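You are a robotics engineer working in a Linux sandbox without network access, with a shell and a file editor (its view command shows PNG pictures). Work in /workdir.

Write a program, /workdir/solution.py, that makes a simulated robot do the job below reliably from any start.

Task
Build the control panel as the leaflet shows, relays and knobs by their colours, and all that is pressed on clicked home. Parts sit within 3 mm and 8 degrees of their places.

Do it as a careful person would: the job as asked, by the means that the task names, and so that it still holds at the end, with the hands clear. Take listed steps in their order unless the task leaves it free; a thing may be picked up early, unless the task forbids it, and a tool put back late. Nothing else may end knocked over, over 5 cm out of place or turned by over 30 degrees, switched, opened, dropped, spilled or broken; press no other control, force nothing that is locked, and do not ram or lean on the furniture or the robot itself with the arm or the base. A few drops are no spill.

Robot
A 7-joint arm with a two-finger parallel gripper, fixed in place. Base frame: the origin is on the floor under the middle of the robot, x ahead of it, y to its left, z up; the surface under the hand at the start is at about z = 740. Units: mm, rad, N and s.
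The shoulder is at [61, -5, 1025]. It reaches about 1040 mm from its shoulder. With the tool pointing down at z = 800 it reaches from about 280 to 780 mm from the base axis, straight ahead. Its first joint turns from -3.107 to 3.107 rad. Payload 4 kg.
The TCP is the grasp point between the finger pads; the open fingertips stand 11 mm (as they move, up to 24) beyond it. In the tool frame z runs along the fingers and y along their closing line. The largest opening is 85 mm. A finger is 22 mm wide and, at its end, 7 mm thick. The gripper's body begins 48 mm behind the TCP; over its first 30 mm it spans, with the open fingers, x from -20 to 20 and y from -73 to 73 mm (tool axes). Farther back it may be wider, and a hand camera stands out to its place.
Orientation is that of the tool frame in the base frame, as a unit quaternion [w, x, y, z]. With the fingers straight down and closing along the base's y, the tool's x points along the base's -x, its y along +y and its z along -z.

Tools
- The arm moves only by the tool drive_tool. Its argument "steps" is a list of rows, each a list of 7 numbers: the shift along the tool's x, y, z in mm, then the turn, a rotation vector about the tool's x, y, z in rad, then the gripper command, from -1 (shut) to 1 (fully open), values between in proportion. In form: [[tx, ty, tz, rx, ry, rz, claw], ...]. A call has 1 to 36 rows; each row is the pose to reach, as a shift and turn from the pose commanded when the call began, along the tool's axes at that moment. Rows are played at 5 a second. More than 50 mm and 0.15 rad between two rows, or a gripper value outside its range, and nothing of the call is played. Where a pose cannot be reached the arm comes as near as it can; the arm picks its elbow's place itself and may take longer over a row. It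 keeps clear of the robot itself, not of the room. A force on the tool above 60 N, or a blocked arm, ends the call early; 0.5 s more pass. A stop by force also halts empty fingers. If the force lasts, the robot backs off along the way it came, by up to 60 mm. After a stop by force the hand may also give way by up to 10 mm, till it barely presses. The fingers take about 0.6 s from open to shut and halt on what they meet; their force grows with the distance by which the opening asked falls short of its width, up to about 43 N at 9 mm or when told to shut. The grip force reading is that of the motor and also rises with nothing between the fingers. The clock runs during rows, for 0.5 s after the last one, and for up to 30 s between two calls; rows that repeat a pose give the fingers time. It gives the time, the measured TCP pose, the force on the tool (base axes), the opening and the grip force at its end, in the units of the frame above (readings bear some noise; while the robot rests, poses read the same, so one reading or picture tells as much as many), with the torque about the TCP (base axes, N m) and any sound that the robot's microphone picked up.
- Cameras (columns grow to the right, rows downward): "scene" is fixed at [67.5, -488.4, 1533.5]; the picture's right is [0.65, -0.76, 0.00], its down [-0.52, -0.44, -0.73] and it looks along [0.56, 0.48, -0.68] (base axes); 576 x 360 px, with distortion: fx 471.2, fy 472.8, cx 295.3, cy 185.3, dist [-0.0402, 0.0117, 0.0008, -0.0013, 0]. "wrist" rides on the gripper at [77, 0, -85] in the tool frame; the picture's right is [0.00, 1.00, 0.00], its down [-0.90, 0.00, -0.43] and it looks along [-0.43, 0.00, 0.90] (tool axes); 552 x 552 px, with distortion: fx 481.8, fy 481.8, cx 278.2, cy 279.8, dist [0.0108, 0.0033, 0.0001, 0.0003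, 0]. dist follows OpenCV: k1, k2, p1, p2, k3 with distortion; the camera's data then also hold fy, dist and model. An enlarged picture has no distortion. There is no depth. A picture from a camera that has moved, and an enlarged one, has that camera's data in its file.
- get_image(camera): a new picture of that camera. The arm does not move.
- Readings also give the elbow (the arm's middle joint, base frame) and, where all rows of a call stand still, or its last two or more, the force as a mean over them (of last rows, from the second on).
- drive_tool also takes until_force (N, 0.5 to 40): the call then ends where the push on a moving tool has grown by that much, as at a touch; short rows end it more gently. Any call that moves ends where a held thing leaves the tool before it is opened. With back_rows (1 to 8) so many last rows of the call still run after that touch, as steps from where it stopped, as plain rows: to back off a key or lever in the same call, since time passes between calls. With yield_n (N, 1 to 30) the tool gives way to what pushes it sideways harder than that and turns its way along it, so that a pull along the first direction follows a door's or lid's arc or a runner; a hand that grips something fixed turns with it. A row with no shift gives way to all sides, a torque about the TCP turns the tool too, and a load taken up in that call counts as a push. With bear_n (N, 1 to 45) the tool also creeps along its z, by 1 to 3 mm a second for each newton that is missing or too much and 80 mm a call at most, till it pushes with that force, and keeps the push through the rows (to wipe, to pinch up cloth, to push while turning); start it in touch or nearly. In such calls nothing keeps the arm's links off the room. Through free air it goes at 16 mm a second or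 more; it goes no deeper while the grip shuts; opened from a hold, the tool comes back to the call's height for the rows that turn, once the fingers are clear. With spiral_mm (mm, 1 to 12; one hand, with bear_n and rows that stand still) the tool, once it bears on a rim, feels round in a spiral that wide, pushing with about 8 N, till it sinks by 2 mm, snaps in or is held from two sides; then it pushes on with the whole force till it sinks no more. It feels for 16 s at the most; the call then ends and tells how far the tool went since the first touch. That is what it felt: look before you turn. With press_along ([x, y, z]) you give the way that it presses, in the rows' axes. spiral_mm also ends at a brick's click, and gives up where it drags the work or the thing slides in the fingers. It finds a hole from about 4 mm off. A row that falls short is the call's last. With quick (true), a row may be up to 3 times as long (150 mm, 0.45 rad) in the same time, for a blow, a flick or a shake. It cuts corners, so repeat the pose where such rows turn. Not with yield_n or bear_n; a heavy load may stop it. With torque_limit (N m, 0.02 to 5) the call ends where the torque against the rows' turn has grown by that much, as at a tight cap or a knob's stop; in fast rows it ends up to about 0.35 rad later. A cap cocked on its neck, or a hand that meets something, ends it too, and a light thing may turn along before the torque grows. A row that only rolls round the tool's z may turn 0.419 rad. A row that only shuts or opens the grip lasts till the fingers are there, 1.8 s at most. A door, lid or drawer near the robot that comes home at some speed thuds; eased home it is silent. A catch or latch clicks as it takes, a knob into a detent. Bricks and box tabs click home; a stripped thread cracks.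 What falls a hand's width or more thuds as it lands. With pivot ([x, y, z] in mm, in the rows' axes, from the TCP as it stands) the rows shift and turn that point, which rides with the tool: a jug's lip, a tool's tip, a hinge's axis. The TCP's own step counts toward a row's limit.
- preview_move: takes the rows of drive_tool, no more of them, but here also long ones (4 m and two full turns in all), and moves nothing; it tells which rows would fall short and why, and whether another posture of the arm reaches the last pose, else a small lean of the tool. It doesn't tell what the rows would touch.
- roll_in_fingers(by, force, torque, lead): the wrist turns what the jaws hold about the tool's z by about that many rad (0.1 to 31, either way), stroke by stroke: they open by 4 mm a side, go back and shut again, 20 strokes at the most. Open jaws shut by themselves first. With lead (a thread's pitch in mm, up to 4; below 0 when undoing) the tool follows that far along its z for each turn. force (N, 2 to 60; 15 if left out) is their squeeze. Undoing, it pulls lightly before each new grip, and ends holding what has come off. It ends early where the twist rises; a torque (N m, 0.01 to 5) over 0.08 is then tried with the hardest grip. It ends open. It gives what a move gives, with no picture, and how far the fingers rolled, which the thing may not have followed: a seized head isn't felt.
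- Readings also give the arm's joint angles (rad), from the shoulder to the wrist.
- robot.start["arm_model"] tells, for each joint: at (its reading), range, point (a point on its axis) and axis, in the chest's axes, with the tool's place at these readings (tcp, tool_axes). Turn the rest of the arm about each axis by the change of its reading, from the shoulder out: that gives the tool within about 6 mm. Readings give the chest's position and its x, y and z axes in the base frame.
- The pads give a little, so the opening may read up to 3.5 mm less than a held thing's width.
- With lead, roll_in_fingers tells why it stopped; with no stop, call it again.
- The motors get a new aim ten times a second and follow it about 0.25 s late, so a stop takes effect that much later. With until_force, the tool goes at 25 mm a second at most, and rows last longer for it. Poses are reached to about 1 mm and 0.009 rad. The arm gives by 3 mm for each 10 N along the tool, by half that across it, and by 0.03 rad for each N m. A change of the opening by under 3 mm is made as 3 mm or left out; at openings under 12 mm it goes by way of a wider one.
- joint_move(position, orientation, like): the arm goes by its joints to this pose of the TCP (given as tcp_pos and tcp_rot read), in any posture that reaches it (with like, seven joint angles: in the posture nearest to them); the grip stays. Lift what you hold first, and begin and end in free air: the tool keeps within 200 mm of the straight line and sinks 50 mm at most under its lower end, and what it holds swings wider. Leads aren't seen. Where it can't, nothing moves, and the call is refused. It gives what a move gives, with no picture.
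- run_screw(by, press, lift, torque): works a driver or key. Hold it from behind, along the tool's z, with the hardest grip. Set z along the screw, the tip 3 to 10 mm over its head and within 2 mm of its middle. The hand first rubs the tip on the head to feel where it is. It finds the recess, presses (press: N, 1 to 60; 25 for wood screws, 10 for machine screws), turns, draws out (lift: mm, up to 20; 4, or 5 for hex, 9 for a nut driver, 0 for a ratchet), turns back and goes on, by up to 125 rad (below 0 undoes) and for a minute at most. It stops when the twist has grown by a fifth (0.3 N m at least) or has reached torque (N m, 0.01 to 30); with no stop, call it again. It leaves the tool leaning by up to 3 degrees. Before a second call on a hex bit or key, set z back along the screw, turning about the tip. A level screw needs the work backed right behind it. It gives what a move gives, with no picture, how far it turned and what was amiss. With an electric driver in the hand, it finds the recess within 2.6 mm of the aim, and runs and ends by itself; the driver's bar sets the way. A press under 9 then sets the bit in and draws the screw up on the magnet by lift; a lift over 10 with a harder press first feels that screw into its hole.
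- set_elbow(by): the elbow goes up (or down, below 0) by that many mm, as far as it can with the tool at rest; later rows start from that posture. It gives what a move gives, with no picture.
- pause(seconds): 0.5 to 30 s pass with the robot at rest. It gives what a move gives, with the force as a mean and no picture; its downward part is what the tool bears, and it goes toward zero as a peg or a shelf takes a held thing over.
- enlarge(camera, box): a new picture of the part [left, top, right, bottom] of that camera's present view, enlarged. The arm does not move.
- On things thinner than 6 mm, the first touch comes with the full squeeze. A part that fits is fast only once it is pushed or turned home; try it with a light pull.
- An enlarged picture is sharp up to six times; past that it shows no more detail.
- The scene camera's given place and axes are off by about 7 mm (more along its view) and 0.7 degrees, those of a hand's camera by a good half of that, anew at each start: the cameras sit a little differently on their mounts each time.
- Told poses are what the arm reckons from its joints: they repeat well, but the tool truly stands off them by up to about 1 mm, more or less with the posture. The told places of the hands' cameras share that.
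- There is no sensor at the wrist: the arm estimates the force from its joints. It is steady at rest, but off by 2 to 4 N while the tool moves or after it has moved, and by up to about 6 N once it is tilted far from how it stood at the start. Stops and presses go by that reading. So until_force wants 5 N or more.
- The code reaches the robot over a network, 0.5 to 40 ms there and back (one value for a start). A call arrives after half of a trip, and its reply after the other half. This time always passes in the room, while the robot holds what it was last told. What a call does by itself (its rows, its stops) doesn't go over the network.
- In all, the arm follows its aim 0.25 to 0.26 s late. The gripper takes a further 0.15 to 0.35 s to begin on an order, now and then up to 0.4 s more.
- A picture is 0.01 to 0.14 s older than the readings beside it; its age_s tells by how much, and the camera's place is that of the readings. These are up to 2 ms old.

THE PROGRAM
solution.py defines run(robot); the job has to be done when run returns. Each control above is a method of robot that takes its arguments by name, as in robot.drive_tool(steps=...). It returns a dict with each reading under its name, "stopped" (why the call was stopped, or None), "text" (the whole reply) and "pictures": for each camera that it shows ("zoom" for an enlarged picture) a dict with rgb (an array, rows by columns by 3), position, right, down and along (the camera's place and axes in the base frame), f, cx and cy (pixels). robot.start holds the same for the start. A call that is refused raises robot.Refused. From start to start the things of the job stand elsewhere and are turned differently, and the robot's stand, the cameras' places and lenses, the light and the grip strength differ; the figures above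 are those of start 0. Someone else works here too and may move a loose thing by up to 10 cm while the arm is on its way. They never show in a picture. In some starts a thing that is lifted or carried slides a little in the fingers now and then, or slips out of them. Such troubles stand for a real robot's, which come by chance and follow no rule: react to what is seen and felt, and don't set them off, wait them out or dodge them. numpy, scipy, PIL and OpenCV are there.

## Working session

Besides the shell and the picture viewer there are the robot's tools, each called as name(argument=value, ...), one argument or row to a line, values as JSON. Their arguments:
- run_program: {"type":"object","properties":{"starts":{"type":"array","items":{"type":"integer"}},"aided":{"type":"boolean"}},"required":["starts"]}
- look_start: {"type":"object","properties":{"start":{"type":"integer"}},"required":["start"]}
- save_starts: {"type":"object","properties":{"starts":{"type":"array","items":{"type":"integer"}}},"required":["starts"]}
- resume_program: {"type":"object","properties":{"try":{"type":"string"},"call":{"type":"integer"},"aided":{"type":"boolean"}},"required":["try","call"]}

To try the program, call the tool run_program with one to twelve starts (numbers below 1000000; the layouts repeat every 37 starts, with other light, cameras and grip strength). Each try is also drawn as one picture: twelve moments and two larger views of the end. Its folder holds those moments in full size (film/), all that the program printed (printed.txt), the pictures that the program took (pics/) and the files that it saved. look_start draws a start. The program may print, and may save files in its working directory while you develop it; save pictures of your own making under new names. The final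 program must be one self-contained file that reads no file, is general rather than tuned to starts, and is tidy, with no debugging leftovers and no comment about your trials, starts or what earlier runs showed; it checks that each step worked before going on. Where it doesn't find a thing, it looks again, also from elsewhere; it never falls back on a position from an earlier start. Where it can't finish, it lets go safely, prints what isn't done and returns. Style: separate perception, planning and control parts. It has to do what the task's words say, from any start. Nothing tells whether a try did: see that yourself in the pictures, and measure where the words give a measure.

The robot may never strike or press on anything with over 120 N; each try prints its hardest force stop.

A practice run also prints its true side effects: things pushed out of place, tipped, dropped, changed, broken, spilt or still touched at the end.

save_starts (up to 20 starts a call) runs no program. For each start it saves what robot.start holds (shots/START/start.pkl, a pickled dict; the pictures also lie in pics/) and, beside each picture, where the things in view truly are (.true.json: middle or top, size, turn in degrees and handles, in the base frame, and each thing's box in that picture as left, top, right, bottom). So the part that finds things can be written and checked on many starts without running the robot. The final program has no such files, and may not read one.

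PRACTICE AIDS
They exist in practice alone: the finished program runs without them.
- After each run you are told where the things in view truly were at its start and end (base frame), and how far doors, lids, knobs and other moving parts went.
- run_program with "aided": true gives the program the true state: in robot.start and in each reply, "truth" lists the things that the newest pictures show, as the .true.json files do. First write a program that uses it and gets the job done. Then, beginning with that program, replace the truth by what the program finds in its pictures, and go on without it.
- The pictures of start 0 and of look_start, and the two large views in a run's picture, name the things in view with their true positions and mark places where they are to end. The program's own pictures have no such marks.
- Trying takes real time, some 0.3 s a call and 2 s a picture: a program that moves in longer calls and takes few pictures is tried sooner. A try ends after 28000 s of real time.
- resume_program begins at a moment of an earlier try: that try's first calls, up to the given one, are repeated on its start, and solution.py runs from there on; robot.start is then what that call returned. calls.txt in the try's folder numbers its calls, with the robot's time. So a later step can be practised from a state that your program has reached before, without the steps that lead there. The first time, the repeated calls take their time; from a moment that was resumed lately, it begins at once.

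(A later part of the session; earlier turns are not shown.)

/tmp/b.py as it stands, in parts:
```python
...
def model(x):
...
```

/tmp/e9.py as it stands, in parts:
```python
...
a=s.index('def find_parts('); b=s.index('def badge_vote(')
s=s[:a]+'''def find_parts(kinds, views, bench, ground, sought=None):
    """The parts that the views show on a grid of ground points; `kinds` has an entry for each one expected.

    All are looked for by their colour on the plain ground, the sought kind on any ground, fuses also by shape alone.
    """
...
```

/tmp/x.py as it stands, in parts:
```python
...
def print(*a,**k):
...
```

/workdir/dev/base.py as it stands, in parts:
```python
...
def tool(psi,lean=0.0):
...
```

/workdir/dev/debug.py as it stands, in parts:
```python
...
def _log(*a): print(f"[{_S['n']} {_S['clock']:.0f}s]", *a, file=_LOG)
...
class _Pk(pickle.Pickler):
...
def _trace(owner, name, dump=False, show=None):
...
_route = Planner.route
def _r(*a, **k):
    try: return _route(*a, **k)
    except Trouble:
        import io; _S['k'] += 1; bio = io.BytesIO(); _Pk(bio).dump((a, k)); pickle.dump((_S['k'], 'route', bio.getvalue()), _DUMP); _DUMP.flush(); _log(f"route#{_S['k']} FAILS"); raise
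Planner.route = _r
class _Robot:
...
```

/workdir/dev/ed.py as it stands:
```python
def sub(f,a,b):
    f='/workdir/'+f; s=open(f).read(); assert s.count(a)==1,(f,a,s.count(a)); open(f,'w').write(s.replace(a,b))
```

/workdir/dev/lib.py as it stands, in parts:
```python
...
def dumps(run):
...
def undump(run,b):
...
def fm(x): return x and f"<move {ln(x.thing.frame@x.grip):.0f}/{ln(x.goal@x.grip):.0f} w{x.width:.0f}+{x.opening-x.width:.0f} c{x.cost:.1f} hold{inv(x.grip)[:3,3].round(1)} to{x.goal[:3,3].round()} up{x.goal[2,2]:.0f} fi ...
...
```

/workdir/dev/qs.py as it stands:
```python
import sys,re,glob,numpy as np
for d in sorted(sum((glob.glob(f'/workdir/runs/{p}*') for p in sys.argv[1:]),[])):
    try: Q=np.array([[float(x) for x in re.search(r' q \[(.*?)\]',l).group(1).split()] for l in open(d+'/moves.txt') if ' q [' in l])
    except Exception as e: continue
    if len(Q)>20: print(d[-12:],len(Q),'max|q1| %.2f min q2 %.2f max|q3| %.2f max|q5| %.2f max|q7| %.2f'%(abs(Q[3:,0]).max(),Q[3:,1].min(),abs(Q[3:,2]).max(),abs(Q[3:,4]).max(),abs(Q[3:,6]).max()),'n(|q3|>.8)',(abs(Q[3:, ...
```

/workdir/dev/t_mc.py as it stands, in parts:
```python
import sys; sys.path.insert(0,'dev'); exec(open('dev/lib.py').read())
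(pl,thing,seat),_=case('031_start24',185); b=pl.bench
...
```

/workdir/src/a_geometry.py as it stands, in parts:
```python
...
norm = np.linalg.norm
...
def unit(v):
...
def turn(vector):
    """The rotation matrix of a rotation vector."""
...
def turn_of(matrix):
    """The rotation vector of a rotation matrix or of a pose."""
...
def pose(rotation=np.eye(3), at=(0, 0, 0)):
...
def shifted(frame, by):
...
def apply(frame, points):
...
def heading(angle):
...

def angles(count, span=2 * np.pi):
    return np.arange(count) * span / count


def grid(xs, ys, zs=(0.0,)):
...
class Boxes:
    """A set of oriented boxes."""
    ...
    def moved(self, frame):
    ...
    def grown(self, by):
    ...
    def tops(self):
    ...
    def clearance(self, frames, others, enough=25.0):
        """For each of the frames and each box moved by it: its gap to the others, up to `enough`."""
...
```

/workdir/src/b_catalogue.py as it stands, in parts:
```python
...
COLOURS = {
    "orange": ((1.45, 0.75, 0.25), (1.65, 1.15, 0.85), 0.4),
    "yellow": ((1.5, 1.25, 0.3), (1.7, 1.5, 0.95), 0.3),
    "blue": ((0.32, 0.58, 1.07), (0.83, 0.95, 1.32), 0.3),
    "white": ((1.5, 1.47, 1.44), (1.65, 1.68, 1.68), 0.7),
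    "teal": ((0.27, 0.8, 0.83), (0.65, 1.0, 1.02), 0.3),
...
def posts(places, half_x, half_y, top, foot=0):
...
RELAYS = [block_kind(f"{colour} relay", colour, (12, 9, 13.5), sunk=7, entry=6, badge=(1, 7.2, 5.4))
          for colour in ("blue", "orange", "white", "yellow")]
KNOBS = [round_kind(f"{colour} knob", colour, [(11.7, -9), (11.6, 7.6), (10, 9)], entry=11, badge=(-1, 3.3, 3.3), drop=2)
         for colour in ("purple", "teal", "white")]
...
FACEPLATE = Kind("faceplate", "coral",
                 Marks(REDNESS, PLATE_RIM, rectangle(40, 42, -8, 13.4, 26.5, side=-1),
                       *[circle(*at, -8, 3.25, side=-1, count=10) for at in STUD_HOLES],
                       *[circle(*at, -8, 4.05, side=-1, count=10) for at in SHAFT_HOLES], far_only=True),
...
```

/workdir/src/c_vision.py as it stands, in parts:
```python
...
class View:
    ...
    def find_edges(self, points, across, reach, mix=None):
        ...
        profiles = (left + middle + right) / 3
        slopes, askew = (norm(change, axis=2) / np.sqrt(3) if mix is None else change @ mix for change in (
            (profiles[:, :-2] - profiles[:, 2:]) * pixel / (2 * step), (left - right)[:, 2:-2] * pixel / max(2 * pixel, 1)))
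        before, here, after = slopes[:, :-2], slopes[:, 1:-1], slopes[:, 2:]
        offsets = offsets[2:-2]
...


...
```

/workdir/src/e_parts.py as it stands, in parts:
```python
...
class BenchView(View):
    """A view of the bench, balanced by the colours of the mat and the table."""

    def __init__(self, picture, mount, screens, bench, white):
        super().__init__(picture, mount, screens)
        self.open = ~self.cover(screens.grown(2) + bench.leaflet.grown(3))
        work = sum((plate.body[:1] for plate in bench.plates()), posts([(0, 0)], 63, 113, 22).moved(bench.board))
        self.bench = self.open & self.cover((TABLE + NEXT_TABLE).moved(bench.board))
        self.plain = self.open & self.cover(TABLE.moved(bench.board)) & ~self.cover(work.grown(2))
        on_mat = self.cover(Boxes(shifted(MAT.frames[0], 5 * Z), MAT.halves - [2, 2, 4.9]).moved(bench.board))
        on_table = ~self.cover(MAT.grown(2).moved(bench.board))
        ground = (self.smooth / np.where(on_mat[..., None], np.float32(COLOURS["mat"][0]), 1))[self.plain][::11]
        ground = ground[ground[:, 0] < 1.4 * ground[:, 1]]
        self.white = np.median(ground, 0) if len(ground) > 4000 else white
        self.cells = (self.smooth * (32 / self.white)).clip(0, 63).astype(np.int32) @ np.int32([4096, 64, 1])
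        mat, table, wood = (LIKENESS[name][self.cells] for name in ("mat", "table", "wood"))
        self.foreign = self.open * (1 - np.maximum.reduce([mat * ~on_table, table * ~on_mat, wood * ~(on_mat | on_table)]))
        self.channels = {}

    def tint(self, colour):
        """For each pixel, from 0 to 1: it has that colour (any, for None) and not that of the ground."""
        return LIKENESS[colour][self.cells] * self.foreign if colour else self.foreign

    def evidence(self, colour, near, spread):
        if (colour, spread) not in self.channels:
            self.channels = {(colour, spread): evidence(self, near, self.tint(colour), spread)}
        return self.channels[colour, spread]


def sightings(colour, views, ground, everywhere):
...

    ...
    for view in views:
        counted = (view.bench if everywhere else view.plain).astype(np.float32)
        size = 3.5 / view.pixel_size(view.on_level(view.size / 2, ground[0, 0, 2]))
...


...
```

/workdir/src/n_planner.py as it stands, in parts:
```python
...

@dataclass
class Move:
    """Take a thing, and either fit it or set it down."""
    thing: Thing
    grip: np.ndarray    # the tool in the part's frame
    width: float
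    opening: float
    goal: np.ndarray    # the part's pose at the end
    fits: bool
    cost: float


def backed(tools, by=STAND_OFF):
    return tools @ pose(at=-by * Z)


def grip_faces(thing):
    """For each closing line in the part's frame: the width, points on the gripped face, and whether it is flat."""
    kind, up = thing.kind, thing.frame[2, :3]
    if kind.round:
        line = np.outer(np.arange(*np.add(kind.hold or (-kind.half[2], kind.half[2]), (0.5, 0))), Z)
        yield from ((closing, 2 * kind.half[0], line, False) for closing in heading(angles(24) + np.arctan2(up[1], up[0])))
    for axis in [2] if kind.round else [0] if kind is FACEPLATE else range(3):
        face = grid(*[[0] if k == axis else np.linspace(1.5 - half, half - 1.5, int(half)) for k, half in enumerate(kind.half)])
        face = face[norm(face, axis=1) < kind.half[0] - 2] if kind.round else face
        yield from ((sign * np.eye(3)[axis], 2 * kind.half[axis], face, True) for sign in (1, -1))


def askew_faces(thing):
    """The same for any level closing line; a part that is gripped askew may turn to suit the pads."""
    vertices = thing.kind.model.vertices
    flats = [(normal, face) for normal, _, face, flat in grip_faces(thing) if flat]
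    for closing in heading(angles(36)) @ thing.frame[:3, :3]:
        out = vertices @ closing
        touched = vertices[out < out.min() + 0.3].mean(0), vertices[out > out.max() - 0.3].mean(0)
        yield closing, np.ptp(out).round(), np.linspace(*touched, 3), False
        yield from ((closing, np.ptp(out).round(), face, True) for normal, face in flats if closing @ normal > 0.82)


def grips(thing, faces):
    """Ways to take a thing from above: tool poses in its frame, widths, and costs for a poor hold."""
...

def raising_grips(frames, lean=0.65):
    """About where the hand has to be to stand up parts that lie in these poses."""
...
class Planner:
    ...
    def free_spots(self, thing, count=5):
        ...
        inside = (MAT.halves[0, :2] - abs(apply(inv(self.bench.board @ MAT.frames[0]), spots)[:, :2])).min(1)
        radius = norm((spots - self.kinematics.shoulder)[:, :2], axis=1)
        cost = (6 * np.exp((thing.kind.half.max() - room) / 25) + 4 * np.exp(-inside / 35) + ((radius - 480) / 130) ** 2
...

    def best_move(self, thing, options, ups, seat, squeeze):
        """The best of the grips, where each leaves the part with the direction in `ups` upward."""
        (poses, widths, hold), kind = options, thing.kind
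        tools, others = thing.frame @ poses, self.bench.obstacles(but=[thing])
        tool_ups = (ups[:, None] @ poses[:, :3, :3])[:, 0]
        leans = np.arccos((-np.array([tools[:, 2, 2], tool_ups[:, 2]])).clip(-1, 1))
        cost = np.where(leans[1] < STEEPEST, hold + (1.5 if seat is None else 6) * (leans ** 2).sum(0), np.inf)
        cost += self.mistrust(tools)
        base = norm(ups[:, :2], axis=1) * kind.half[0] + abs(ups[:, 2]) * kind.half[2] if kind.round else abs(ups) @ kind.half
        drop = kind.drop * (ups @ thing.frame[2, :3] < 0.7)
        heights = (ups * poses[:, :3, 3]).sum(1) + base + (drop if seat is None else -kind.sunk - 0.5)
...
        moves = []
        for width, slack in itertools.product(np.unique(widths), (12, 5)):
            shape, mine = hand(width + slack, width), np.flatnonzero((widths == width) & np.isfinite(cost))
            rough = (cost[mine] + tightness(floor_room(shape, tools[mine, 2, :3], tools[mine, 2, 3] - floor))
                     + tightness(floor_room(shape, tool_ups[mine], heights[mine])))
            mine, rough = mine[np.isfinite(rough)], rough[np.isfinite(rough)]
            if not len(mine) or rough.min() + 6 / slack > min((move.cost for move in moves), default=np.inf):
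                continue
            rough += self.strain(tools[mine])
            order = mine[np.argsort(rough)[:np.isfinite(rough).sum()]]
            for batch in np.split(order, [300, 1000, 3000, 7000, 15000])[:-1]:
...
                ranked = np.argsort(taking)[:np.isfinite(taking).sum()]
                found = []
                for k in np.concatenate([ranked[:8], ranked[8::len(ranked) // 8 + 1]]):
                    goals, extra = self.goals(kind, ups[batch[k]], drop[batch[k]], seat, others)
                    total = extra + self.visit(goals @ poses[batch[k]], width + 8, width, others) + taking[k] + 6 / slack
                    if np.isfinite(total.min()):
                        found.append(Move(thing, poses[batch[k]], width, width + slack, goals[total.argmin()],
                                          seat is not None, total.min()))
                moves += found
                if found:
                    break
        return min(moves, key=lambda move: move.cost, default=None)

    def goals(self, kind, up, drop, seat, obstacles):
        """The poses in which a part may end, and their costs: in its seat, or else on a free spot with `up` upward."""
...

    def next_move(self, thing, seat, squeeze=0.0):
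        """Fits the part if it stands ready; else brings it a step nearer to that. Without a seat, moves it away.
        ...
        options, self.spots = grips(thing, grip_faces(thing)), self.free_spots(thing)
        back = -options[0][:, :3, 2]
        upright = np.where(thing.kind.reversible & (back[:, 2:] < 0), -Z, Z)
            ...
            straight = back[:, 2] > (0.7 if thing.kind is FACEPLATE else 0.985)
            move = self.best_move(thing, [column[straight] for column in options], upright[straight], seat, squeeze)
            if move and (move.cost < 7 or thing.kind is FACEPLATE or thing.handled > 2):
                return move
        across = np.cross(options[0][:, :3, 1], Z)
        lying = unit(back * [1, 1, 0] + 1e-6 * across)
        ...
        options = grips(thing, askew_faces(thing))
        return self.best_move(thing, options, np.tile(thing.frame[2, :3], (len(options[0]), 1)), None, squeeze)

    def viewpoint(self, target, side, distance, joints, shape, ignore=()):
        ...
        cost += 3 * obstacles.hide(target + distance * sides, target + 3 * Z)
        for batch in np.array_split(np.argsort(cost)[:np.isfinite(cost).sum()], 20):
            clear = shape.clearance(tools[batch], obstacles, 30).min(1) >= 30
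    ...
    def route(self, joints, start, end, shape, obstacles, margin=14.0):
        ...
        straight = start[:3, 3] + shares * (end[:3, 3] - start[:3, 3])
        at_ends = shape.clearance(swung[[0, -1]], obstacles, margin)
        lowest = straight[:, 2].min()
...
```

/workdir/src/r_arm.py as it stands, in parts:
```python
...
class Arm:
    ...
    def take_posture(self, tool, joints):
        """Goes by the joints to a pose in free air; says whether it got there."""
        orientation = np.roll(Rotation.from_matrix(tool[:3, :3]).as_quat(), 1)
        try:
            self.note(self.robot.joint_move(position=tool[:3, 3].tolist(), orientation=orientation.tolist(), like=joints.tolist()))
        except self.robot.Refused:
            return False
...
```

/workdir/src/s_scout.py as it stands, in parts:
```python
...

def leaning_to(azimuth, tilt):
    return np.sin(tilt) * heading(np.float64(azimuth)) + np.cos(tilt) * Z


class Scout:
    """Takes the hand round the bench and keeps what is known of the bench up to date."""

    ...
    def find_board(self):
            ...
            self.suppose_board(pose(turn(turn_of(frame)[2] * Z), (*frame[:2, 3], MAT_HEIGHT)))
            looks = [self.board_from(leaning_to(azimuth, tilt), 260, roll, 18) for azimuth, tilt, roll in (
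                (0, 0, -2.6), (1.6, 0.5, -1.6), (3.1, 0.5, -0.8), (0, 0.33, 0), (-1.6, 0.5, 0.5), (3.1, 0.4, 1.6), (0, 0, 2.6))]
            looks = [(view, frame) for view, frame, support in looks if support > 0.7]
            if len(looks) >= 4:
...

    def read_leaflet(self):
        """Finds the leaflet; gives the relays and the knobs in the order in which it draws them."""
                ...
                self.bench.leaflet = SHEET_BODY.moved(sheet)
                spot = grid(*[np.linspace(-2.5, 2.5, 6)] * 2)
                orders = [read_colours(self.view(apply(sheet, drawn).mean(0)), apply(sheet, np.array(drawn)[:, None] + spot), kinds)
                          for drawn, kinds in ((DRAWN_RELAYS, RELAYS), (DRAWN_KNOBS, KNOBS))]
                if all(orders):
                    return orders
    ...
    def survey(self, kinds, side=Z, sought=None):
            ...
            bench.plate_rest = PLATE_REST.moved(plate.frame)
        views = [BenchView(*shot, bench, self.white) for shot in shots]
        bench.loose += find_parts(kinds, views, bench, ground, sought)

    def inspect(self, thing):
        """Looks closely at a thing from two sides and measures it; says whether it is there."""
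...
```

```bash
cd /workdir; cat > dev/lint.py <<'EOF'
import ast,glob,re
src=''.join(open(f).read() for f in sorted(glob.glob('/workdir/src/[a-y]_*.py')))
for f in sorted(glob.glob('/workdir/src/[a-y]_*.py')):
    for i,l in enumerate(open(f),1):
        if len(l.rstrip('\n'))>120: print(f[13:],i,len(l)-1,l.strip()[:150])
tree=ast.parse(src); defs=set()
for n in ast.walk(tree):
    if isinstance(n,(ast.FunctionDef,ast.ClassDef)): defs.add(n.name)
    if isinstance(n,ast.Name) and isinstance(n.ctx,ast.Store): defs.add(n.id)
    if isinstance(n,ast.Attribute) and isinstance(n.ctx,ast.Store): defs.add(n.attr)
    if isinstance(n,ast.arg): defs.add(n.arg)
used={n.id for n in ast.walk(tree) if isinstance(n,ast.Name) and isinstance(n.ctx,ast.Load)}|{n.attr for n in ast.walk(tree) if isinstance(n,ast.Attribute) and isinstance(n.ctx,ast.Load)}
print('unused',sorted(d for d in defs-used if not d.startswith('_')))
import builtins
names={n.id for n in ast.walk(tree) if isinstance(n,ast.Name) and isinstance(n.ctx,ast.Load)}
print('undefined',names-defs-set(dir(builtins)))
for fn in ast.walk(tree):
    if isinstance(fn,ast.FunctionDef):
        L={n.id for n in ast.walk(fn) if isinstance(n,ast.Name) and isinstance(n.ctx,ast.Load)}
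        S={n.id for n in ast.walk(fn) if isinstance(n,ast.Name) and isinstance(n.ctx,ast.Store)}|{a.arg for a in fn.args.args}
        u=S-L-{'_','self','cls'}
        if u: print('unused in',fn.name,u)
EOF
python dev/lint.py; cat build.sh
```

```text
b_catalogue.py 61 121 KNOBS = [round_kind(f"{colour} knob", colour, [(11.7, -9), (11.6, 7.6), (10, 9)], entry=11, badge=(-1, 3.3, 3.3), drop=2)
c_vision.py 83 124 (profiles[:, :-2] - profiles[:, 2:]) * pixel / (2 * step), (left - right)[:, 2:-2] * pixel / max(2 * pixel, 1)))
d_scene.py 64 122 found = least_squares(misfit, [*np.zeros(6), *boards[0][:3, 3], turn_of(boards[0])[2]], loss="soft_l1", x_scale="jac")
d_scene.py 73 123 orders = sorted((unlike[range(len(kinds)), order].sum(), order) for order in itertools.permutations(range(len(kinds))))
e_parts.py 38 123 return sum((plate.body[:1] for plate in self.plates()), (NEXT_TABLE + TABLE + MAT + BOARD_SLABS).moved(self.board))
e_parts.py 92 123 self.foreign = self.open * (1 - np.maximum.reduce([mat * ~on_table, table * ~on_mat, wood * ~(on_mat | on_table)]))
e_parts.py 227 122 found += filter(None, (locate(kind, place, views, bench, kind.half.max() * 0.8 + 2) for place in places[:14]))
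e_parts.py 296 123 frames = [fit(thing.kind.model, shifted(thing.frame, by * way), [view], (2, 1.5, 1, 0.7), stiffness) for by in guesses]
m_kinematics.py 46 122 return list(itertools.accumulate((pose(r, point - r @ point) for r, point in zip(turns, self.points)), np.matmul))
n_planner.py 32 123 yield from ((closing, 2 * kind.half[0], line, False) for closing in heading(angles(24) + np.arctan2(up[1], up[0])))
n_planner.py 34 128 face = grid(*[[0] if k == axis else np.linspace(1.5 - half, half - 1.5, int(half)) for k, half in enumerate(kind.half)])
n_planner.py 53 129 depth, side, _ = grid([2, 3, 4, 5, 6, 7, 8, 9, 10, 11, 12, 14, 16, 18, 21, 25], [0, -2, 2, -4, 4, -7, 7, -10, 10, -13, 13]).T
n_planner.py 63 122 inside = np.minimum((tip[:, None] - z - 0.2 - sideways) / (1.5 + 2 * sideways), (10.8 - off) / 1.5).clip(0, 1)
n_planner.py 114 122 room[free] = np.minimum(room[free], (shape.clearance(backed(tools[free], back), obstacles, 10) - ROOM).min(1))
n_planner.py 119 127 spots = apply(self.bench.board @ MAT.frames[0], grid(*[np.arange(40 - h, h - 39, 15) for h in MAT.halves[0, :2]], [5]))
n_planner.py 141 126 base = norm(ups[:, :2], axis=1) * kind.half[0] + abs(ups[:, 2]) * kind.half[2] if kind.round else abs(ups) @ kind.half
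n_planner.py 156 140 taking = cost[batch] + self.visit(tools[batch], width + slack, width, others.grown(-squeeze)) if len(batch) else np.zeros(0)
n_planner.py 161 121 total = extra + self.visit(goals @ poses[batch[k]], width + 8, width, others) + taking[k] + 6 / slack
n_planner.py 211 132 sides = np.vstack([side, Z] + [np.sin(tilt) * heading(angles(16)) + np.cos(tilt) * Z for tilt in (0.2, 0.4, 0.6, 0.8, 1.0)])
n_planner.py 236 122 for rise, bow in sorted(itertools.product(range(0, 330, 12), (0, 0.5, 1)), key=lambda way: way[0] + 100 * way[1]):
n_planner.py 246 125 if all((shape.clearance(leg, obstacles, 2) > np.minimum(gaps, 1) - 1).all() for leg, gaps in zip(legs, at_ends)):
r_arm.py 52 131 self.note(self.robot.joint_move(position=tool[:3, 3].tolist(), orientation=orientation.tolist(), like=joints.tolist()))
r_arm.py 95 131 return self.robot.enlarge(camera="wrist", box=[*(middle - reach).tolist(), *(middle + reach).tolist()])["pictures"]["zoom"]
s_scout.py 92 128 (0, 0, -2.6), (1.6, 0.5, -1.6), (3.1, 0.5, -0.8), (0, 0.33, 0), (-1.6, 0.5, 0.5), (3.1, 0.4, 1.6), (0, 0, 2.6))]
s_scout.py 110 132 orders = [read_colours(self.view(apply(sheet, drawn).mean(0)), apply(sheet, np.array(drawn)[:, None] + spot), kinds)
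s_scout.py 124 125 plate = FACEPLATE in kinds and find_faceplate([BenchView(*shot, bench, self.white) for shot in shots], bench, ground)
unused ['run']
undefined {'refusal', 'cKDTree', 'dataclass', 'np', 'trouble', 're', 'Rotation', 'itertools', 'ConvexHull', 'cv2', 'least_squares'}
#!/bin/sh
cd /workdir; cat src/[a-y]_*.py > solution.py
[ "$1" = final ] || cat dev/debug.py >> solution.py
[ -n "$2" ] && cat "$2" >> solution.py
python -m py_compile solution.py && wc -l solution.py
```

```bash
cd /workdir && cp -r src src_bak_ctx6b && python - <<'EOF'
import sys; sys.path.insert(0,'dev')
from ed import sub
sub('src/b_catalogue.py','''[(11.7, -9), (11.6, 7.6), (10, 9)], entry=11, badge=(-1, 3.3, 3.3), drop=2)
         for colour''','''[(11.7, -9), (11.6, 7.6), (10, 9)],
                    entry=11, badge=(-1, 3.3, 3.3), drop=2)
         for colour''')
sub('src/c_vision.py','''        slopes, askew = (norm(change, axis=2) / np.sqrt(3) if mix is None else change @ mix for change in (
            (profiles[:, :-2] - profiles[:, 2:]) * pixel / (2 * step), (left - right)[:, 2:-2] * pixel / max(2 * pixel, 1)))
''','''        changes = ((profiles[:, :-2] - profiles[:, 2:]) * pixel / (2 * step),
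                   (left - right)[:, 2:-2] * pixel / max(2 * pixel, 1))
        slopes, askew = (norm(change, axis=2) / np.sqrt(3) if mix is None else change @ mix for change in changes)
''')
sub('src/d_scene.py','''    found = least_squares(misfit, [*np.zeros(6), *boards[0][:3, 3], turn_of(boards[0])[2]], loss="soft_l1", x_scale="jac")
''','''    guess = [*np.zeros(6), *boards[0][:3, 3], turn_of(boards[0])[2]]
    found = least_squares(misfit, guess, loss="soft_l1", x_scale="jac")
''')
sub('src/d_scene.py','''    orders = sorted((unlike[range(len(kinds)), order].sum(), order) for order in itertools.permutations(range(len(kinds))))
''','''    places = range(len(kinds))
    orders = sorted((unlike[places, order].sum(), order) for order in itertools.permutations(places))
''')
sub('src/e_parts.py','''        return sum((plate.body[:1] for plate in self.plates()), (NEXT_TABLE + TABLE + MAT + BOARD_SLABS).moved(self.board))
''','''        fixed = (NEXT_TABLE + TABLE + MAT + BOARD_SLABS).moved(self.board)
        return sum((plate.body[:1] for plate in self.plates()), fixed)
''')
s=open('src/e_parts.py').read()
a=s.index('    """A view of the bench, balanced'); b=s.index('    def tint(')
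s=s[:a]+'''    """A view of the bench, balanced by the colours of the mat and the table.

    Its masks tell which pixels are `open` to view, which of those lie over the `tables`, and which of those over
    the `plain` mat or table, off the panel.
    """

    def __init__(self, picture, mount, screens, bench, white):
        super().__init__(picture, mount, screens)
        work = sum((plate.body[:1] for plate in bench.plates()), posts([(0, 0)], 63, 113, 22).moved(bench.board))
        self.open = ~self.cover(screens.grown(2) + bench.leaflet.grown(3))
        self.tables = self.open & self.cover((TABLE + NEXT_TABLE).moved(bench.board))
        self.plain = self.open & self.cover(TABLE.moved(bench.board)) & ~self.cover(work.grown(2))

        on_mat = self.cover(Boxes(shifted(MAT.frames[0], 5 * Z), MAT.halves - [2, 2, 4.9]).moved(bench.board))
        on_table = ~self.cover(MAT.grown(2).moved(bench.board))
        ground = (self.smooth / np.where(on_mat[..., None], np.float32(COLOURS["mat"][0]), 1))[self.plain][::11]
        ground = ground[ground[:, 0] < 1.4 * ground[:, 1]]
        self.white = np.median(ground, 0) if len(ground) > 4000 else white

        self.cells = (self.smooth * (32 / self.white)).clip(0, 63).astype(np.int32) @ np.int32([4096, 64, 1])
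        grounds = {"mat": ~on_table, "table": ~on_mat, "wood": ~(on_mat | on_table)}
        like_ground = np.max([LIKENESS[name][self.cells] * where for name, where in grounds.items()], 0)
        self.foreign = self.open * (1 - like_ground)
        self.channels = {}

'''+s[b:]
open('src/e_parts.py','w').write(s)
sub('src/e_parts.py','view.bench if','view.tables if')
sub('src/e_parts.py','''            found += filter(None, (locate(kind, place, views, bench, kind.half.max() * 0.8 + 2) for place in places[:14]))
''','''            radius = 0.8 * kind.half.max() + 2
            found += filter(None, (locate(kind, place, views, bench, radius) for place in places[:14]))
''')
sub('src/e_parts.py','''    frames = [fit(thing.kind.model, shifted(thing.frame, by * way), [view], (2, 1.5, 1, 0.7), stiffness) for by in guesses]
''','''    frames = [fit(thing.kind.model, shifted(thing.frame, by * way), [view], (2, 1.5, 1, 0.7), stiffness)
              for by in guesses]
''')
sub('src/m_kinematics.py','''        return list(itertools.accumulate((pose(r, point - r @ point) for r, point in zip(turns, self.points)), np.matmul))
''','''        hinges = [pose(rotation, point - rotation @ point) for rotation, point in zip(turns, self.points)]
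        return list(itertools.accumulate(hinges, np.matmul))
''')
sub('src/r_arm.py','''        orientation = np.roll(Rotation.from_matrix(tool[:3, :3]).as_quat(), 1)
        try:
            self.note(self.robot.joint_move(position=tool[:3, 3].tolist(), orientation=orientation.tolist(), like=joints.tolist()))
''','''        position, orientation = tool[:3, 3].tolist(), np.roll(Rotation.from_matrix(tool[:3, :3]).as_quat(), 1).tolist()
        try:
            self.note(self.robot.joint_move(position=position, orientation=orientation, like=joints.tolist()))
''')
sub('src/r_arm.py','''        return self.robot.enlarge(camera="wrist", box=[*(middle - reach).tolist(), *(middle + reach).tolist()])["pictures"]["zoom"]
''','''        box = np.concatenate([middle - reach, middle + reach]).tolist()
        return self.robot.enlarge(camera="wrist", box=box)["pictures"]["zoom"]
''')
sub('src/s_scout.py','''def leaning_to(azimuth, tilt):
    return np.sin(tilt) * heading(np.float64(azimuth)) + np.cos(tilt) * Z
''','''# From where the board is viewed to learn the camera's mount: azimuth, tilt and the wrist's roll.
BOARD_VIEWS = [(0, 0, -2.6), (1.6, 0.5, -1.6), (3.1, 0.5, -0.8), (0, 0.33, 0), (-1.6, 0.5, 0.5), (3.1, 0.4, 1.6),
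               (0, 0, 2.6)]
''')
sub('src/a_geometry.py','''def angles(count''','''def leaning_to(azimuth, tilt):
    """The direction that leans from upright toward an azimuth."""
    return np.sin(tilt) * heading(np.asarray(azimuth, float)) + np.cos(tilt) * Z


def angles(count''')
sub('src/s_scout.py','''for azimuth, tilt, roll in (
                (0, 0, -2.6), (1.6, 0.5, -1.6), (3.1, 0.5, -0.8), (0, 0.33, 0), (-1.6, 0.5, 0.5), (3.1, 0.4, 1.6), (0, 0, 2.6))]
''','''for azimuth, tilt, roll in BOARD_VIEWS]
''')
sub('src/s_scout.py','''                spot = grid(*[np.linspace(-2.5, 2.5, 6)] * 2)
                orders = [read_colours(self.view(apply(sheet, drawn).mean(0)), apply(sheet, np.array(drawn)[:, None] + spot), kinds)
                          for drawn, kinds in ((DRAWN_RELAYS, RELAYS), (DRAWN_KNOBS, KNOBS))]
''','''                orders = self.read_drawing(sheet, DRAWN_RELAYS, RELAYS), self.read_drawing(sheet, DRAWN_KNOBS, KNOBS)
''')
sub('src/s_scout.py','''    def read_leaflet(self):''','''    def read_drawing(self, sheet, places, kinds):
        """The kinds in the order in which the leaflet draws them at these places, or None."""
        patches = apply(sheet, np.array(places)[:, None] + grid(*[np.linspace(-2.5, 2.5, 6)] * 2))
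        return read_colours(self.view(patches.mean((0, 1))), patches, kinds)

    def read_leaflet(self):''')
sub('src/s_scout.py','''        plate = FACEPLATE in kinds and find_faceplate([BenchView(*shot, bench, self.white) for shot in shots], bench, ground)
        bench.loose = [plate] if plate and plate.score > 0.5 else []
''','''        views = [BenchView(*shot, bench, self.white) for shot in shots]
        plate = FACEPLATE in kinds and find_faceplate(views, bench, ground)
        bench.loose = [plate] if plate and plate.score > 0.5 else []
''')
sub('src/s_scout.py','''        views = [BenchView(*shot, bench, self.white) for shot in shots]
        bench.loose += find''','''        views = [BenchView(*shot, bench, self.white) for shot in shots]  # anew, as the faceplate's place is now known
        bench.loose += find''')

# ---- planner
s=open('src/n_planner.py').read()
a=s.index('@dataclass\nclass Move'); b=s.index('def raising_grips')
s=s[:a]+'''@dataclass
class Grips:
    """Ways to hold a part."""
    poses: np.ndarray   # the tool in the part's frame
    widths: np.ndarray
    costs: np.ndarray   # the poorer the hold, the higher

    def __getitem__(self, which):
        return Grips(self.poses[which], self.widths[which], self.costs[which])


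@dataclass
class Move:
    """Take a thing, and either fit it or set it down."""
    thing: Thing
    grip: np.ndarray    # the tool in the part's frame
    width: float
    opening: float
    goal: np.ndarray    # the part's pose at the end
    fits: bool
    cost: float


def backed(tools, by=STAND_OFF):
    return tools @ pose(at=-by * Z)


def grip_faces(thing):
    """For each closing line in the part's frame: the width, points on the gripped face, and whether it is flat."""
    kind, up = thing.kind, thing.frame[2, :3]
    if kind.round:
        low, high = kind.hold or (-kind.half[2], kind.half[2])
        for closing in heading(angles(24) + np.arctan2(up[1], up[0])):
            yield closing, 2 * kind.half[0], np.outer(np.arange(low + 0.5, high), Z), False
    for axis in [2] if kind.round else [0] if kind is FACEPLATE else range(3):
        spans = [np.linspace(1.5 - half, half - 1.5, int(half)) for half in kind.half]
        face = grid(*spans[:axis], [0], *spans[axis + 1:])
        face = face[norm(face, axis=1) < kind.half[0] - 2] if kind.round else face
        yield from ((sign * np.eye(3)[axis], 2 * kind.half[axis], face, True) for sign in (1, -1))


def askew_faces(thing):
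    """The same for any level closing line; a part that is gripped askew may turn to suit the pads."""
    vertices = thing.kind.model.vertices
    flats = [(normal, face) for normal, _, face, flat in grip_faces(thing) if flat]
    for closing in heading(angles(36)) @ thing.frame[:3, :3]:
        out = vertices @ closing
        touched = vertices[out < out.min() + 0.3].mean(0), vertices[out > out.max() - 0.3].mean(0)
        yield closing, np.ptp(out).round(), np.linspace(*touched, 3), False
        yield from ((closing, np.ptp(out).round(), face, True) for normal, face in flats if closing @ normal > 0.82)


def grips(thing, faces):
    """The ways to take a thing by these faces from above: more or less leaning, deep and off centre."""
    up, found = thing.frame[2, :3], []
    depth, side, _ = grid([*range(2, 13), 14, 16, 18, 21, 25], [0, -2, 2, -4, 4, -7, 7, -10, 10, -13, 13]).T
    for closing, width, face, flat in faces:
        if abs(closing @ up) > (0.85 if thing.kind is FACEPLATE else 0.6):
            continue
        for along in turn(np.outer(np.arange(-8, 9) * np.pi / 24, closing)) @ unit((closing @ up) * closing - up):
            across = np.cross(closing, along)
            x, z = face @ across, face @ along
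            middle, tip = x.mean() + side, z.min() + depth
            off = abs(x - middle[:, None])
            sideways = 0 if flat else norm(along[:2])  # a round side rolls out of a shallow grip
            deep_enough = (tip[:, None] - z - 0.2 - sideways) / (1.5 + 2 * sideways)
            inside = np.minimum(deep_enough, (10.8 - off) / 1.5).clip(0, 1)
            length = 1.2 * np.sqrt(inside.sum(1)) if flat else inside.sum(1)
            good = (length > 2.5) & (-along @ up > np.cos(STEEPEST))
            share = inside[good] / inside[good].sum(1, keepdims=True)
            cost = (10 / length[good] + 0.7 * ((share * off[good]).sum(1) / 11) ** 2 + 0.02 * norm(share @ face, axis=1)
                    + 0.03 * abs(side[good]) + 12 * (closing @ up) ** 2 + (flat and thing.kind.round))
            at = np.outer(middle[good], across) + np.outer(tip[good] - finger_reach(width), along)
            found.append((pose(np.array([across, closing, along]).T, at), np.full(good.sum(), width), cost))
    return Grips(*map(np.concatenate, zip(*found)))


def standing_heights(kind, ups):
    """How high a part's middle lies over a floor, with each of these directions of its frame upward."""
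    if kind.round:
        return norm(ups[:, :2], axis=1) * kind.half[0] + abs(ups[:, 2]) * kind.half[2]
    return abs(ups) @ kind.half


def ranked(costs):
    """The indices of the finite costs, the lowest first."""
    return np.argsort(costs)[:np.isfinite(costs).sum()]


'''+s[b:]
a=s.index('            room[free] = np.minimum'); b=s.index('        radius = norm((spots')
s=s[:a]+'''            gaps = shape.clearance(backed(tools[free], back), obstacles, 10)
            room[free] = np.minimum(room[free], (gaps - ROOM).min(1))
        return cost + tightness(room)

    def free_spots(self, thing, count=5):
        """Clear places on the mat where the arm can work from all sides, and their costs."""
        on_mat = grid(*[np.arange(40 - half, half - 39, 15) for half in MAT.halves[0, :2]], [5])
        spots = apply(self.bench.board @ MAT.frames[0], on_mat)
        others = self.bench.obstacles(but=[thing])
        room = posts([(0, 0)], 1, 1, 20).clearance(pose(at=spots), others[others.tops() > spots[0, 2] + 3], 90)[:, 0]
        inside = (MAT.halves[0] - abs(on_mat))[:, :2].min(1)
'''+s[b:]
a=s.index('    def best_move('); b=s.index('    def goals(')
s=s[:a]+'''    def best_move(self, thing, options, ups, seat, squeeze):
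        """The best move by one of the grips, where each leaves the part with its direction in `ups` upward."""
        kind, poses, tools = thing.kind, options.poses, thing.frame @ options.poses
        others = self.bench.obstacles(but=[thing])
        floor = self.bench.board[2, 3] - 10 if kind is FACEPLATE else self.bench.level(thing.at[None])[0]
        drops = kind.drop * (ups @ thing.frame[2, :3] < 0.7)
        end_ups = (ups[:, None] @ poses[:, :3, :3])[:, 0]
        end_heights = (ups * poses[:, :3, 3]).sum(1) + standing_heights(kind, ups)
        end_heights += drops if seat is None else -kind.sunk - 0.5
        leans = np.arccos((-np.array([tools[:, 2, 2], end_ups[:, 2]])).clip(-1, 1))
        costs = options.costs + (1.5 if seat is None else 6) * (leans ** 2).sum(0) + self.mistrust(tools)
        costs[leans[1] >= STEEPEST] = np.inf

        def moves_by(batch, width, slack):
            """The moves by some of the best grips of a batch, each checked against all obstacles."""
            taking = costs[batch] + 6 / slack + self.visit(tools[batch], width + slack, width, others.grown(-squeeze))
            order = ranked(taking)
            picked = np.concatenate([order[:8], order[8::len(order) // 8 + 1]])
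            for k, cost in zip(batch[picked], taking[picked]):
                goals, extra = self.goals(kind, ups[k], drops[k], seat, others)
                total = cost + extra + self.visit(goals @ poses[k], width + 8, width, others)
                for best in ranked(total)[:1]:
                    yield Move(thing, poses[k], width, width + slack, goals[best], seat is not None, total[best])

        moves = []
        for width, slack in itertools.product(np.unique(options.widths), (12, 5)):
            shape, mine = hand(width + slack, width), np.flatnonzero(options.widths == width)
            rough = (costs[mine] + tightness(floor_room(shape, tools[mine, 2, :3], tools[mine, 2, 3] - floor))
                     + tightness(floor_room(shape, end_ups[mine], end_heights[mine])))
            if rough.min() + 6 / slack < min((move.cost for move in moves), default=np.inf):
                mine, rough = mine[np.isfinite(rough)], rough[np.isfinite(rough)]
                batches = np.split(mine[ranked(rough + self.strain(tools[mine]))][:15000], [300, 1000, 3000, 7000])
                moves += next(filter(None, (list(moves_by(batch, width, slack)) for batch in filter(len, batches))), [])
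        return min(moves, key=lambda move: move.cost, default=None)

'''+s[b:]
open('src/n_planner.py','w').write(s)
sub('src/n_planner.py',"back = -options[0][:, :3, 2]","back = -options.poses[:, :3, 2]")
sub('src/n_planner.py',"[column[straight] for column in options]","options[straight]")
sub('src/n_planner.py',"np.cross(options[0][:, :3, 1], Z)","np.cross(options.poses[:, :3, 1], Z)")
sub('src/n_planner.py',"(len(options[0]), 1))","(len(options.poses), 1))")
sub('src/n_planner.py',"[np.sin(tilt) * heading(angles(16)) + np.cos(tilt) * Z for","[leaning_to(angles(16), tilt) for")
sub('src/n_planner.py',"np.array_split(np.argsort(cost)[:np.isfinite(cost).sum()], 20)","np.array_split(ranked(cost), 20)")
sub('src/n_planner.py','''        for rise, bow in sorted(itertools.product(range(0, 330, 12), (0, 0.5, 1)), key=lambda way: way[0] + 100 * way[1]):
''','''        detours = itertools.product(range(0, 330, 12), (0, 0.5, 1))
        for rise, bow in sorted(detours, key=lambda detour: detour[0] + 100 * detour[1]):
''')
sub('src/n_planner.py','''            if all((shape.clearance(leg, obstacles, 2) > np.minimum(gaps, 1) - 1).all() for leg, gaps in zip(legs, at_ends)):
''','''            if all((shape.clearance(leg, obstacles, 2) > least).all() for leg, least in zip(legs, at_ends)):
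''')
sub('src/n_planner.py',"at_ends = shape.clearance(swung[[0, -1]], obstacles, margin)","at_ends = np.minimum(shape.clearance(swung[[0, -1]], obstacles, margin), 1) - 1")
EOF
python dev/lint.py
cat > dev/t_plan.py <<'EOF'
import sys; sys.path.insert(0,'dev'); exec(open('dev/lib.py').read().replace('/workdir/src/','/workdir/'+sys.argv[1]+'/'))
run='031_start10'
for n,name,b in dumps(run):
    if name=='next_move':
        a,k=undump(run,b); print(n,fm(a[0].next_move(*a[1:])))
EOF
(python dev/t_plan.py src_bak_ctx6b > /tmp/a.txt &  python dev/t_plan.py src > /tmp/b.txt; wait); wc -l /tmp/a.txt; diff /tmp/a.txt /tmp/b.txt | head
```

```text
unused ['run']
undefined {'Rotation', 're', 'dataclass', 'itertools', 'cv2', 'np', 'ConvexHull', 'trouble', 'refusal', 'cKDTree', 'least_squares'}
57 /tmp/a.txt
```

```bash
cd /workdir && python - <<'EOF'
import sys; sys.path.insert(0,'dev')
from ed import sub
sub('src/n_planner.py',"up, found = thing.frame[2, :3], []","up, found = thing.frame[2, :3], [(np.zeros((0, 4, 4)), [], [])]")
sub('dev/debug.py','''    try: return _route(*a, **k)
    except Trouble:
        import io; _S['k'] += 1; bio = io.BytesIO(); _Pk(bio).dump((a, k)); pickle.dump((_S['k'], 'route', bio.getvalue()), _DUMP); _DUMP.flush(); _log(f"route#{_S['k']} FAILS"); raise
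''','''    r = _route(*a, **k)
    if r is None:
        import io; _S['k'] += 1; bio = io.BytesIO(); _Pk(bio).dump((a, k)); pickle.dump((_S['k'], 'route', bio.getvalue()), _DUMP); _DUMP.flush(); _log(f"route#{_S['k']} FAILS")
    return r
_trace(Scout, 'get_ready')
''')
EOF
(cat dev/x_drop.py; echo "SEED,PLATE,OTHER=2,0.5,0.6") > /tmp/x.py; ./build.sh dev /tmp/x.py
```

```text
1866 solution.py
```

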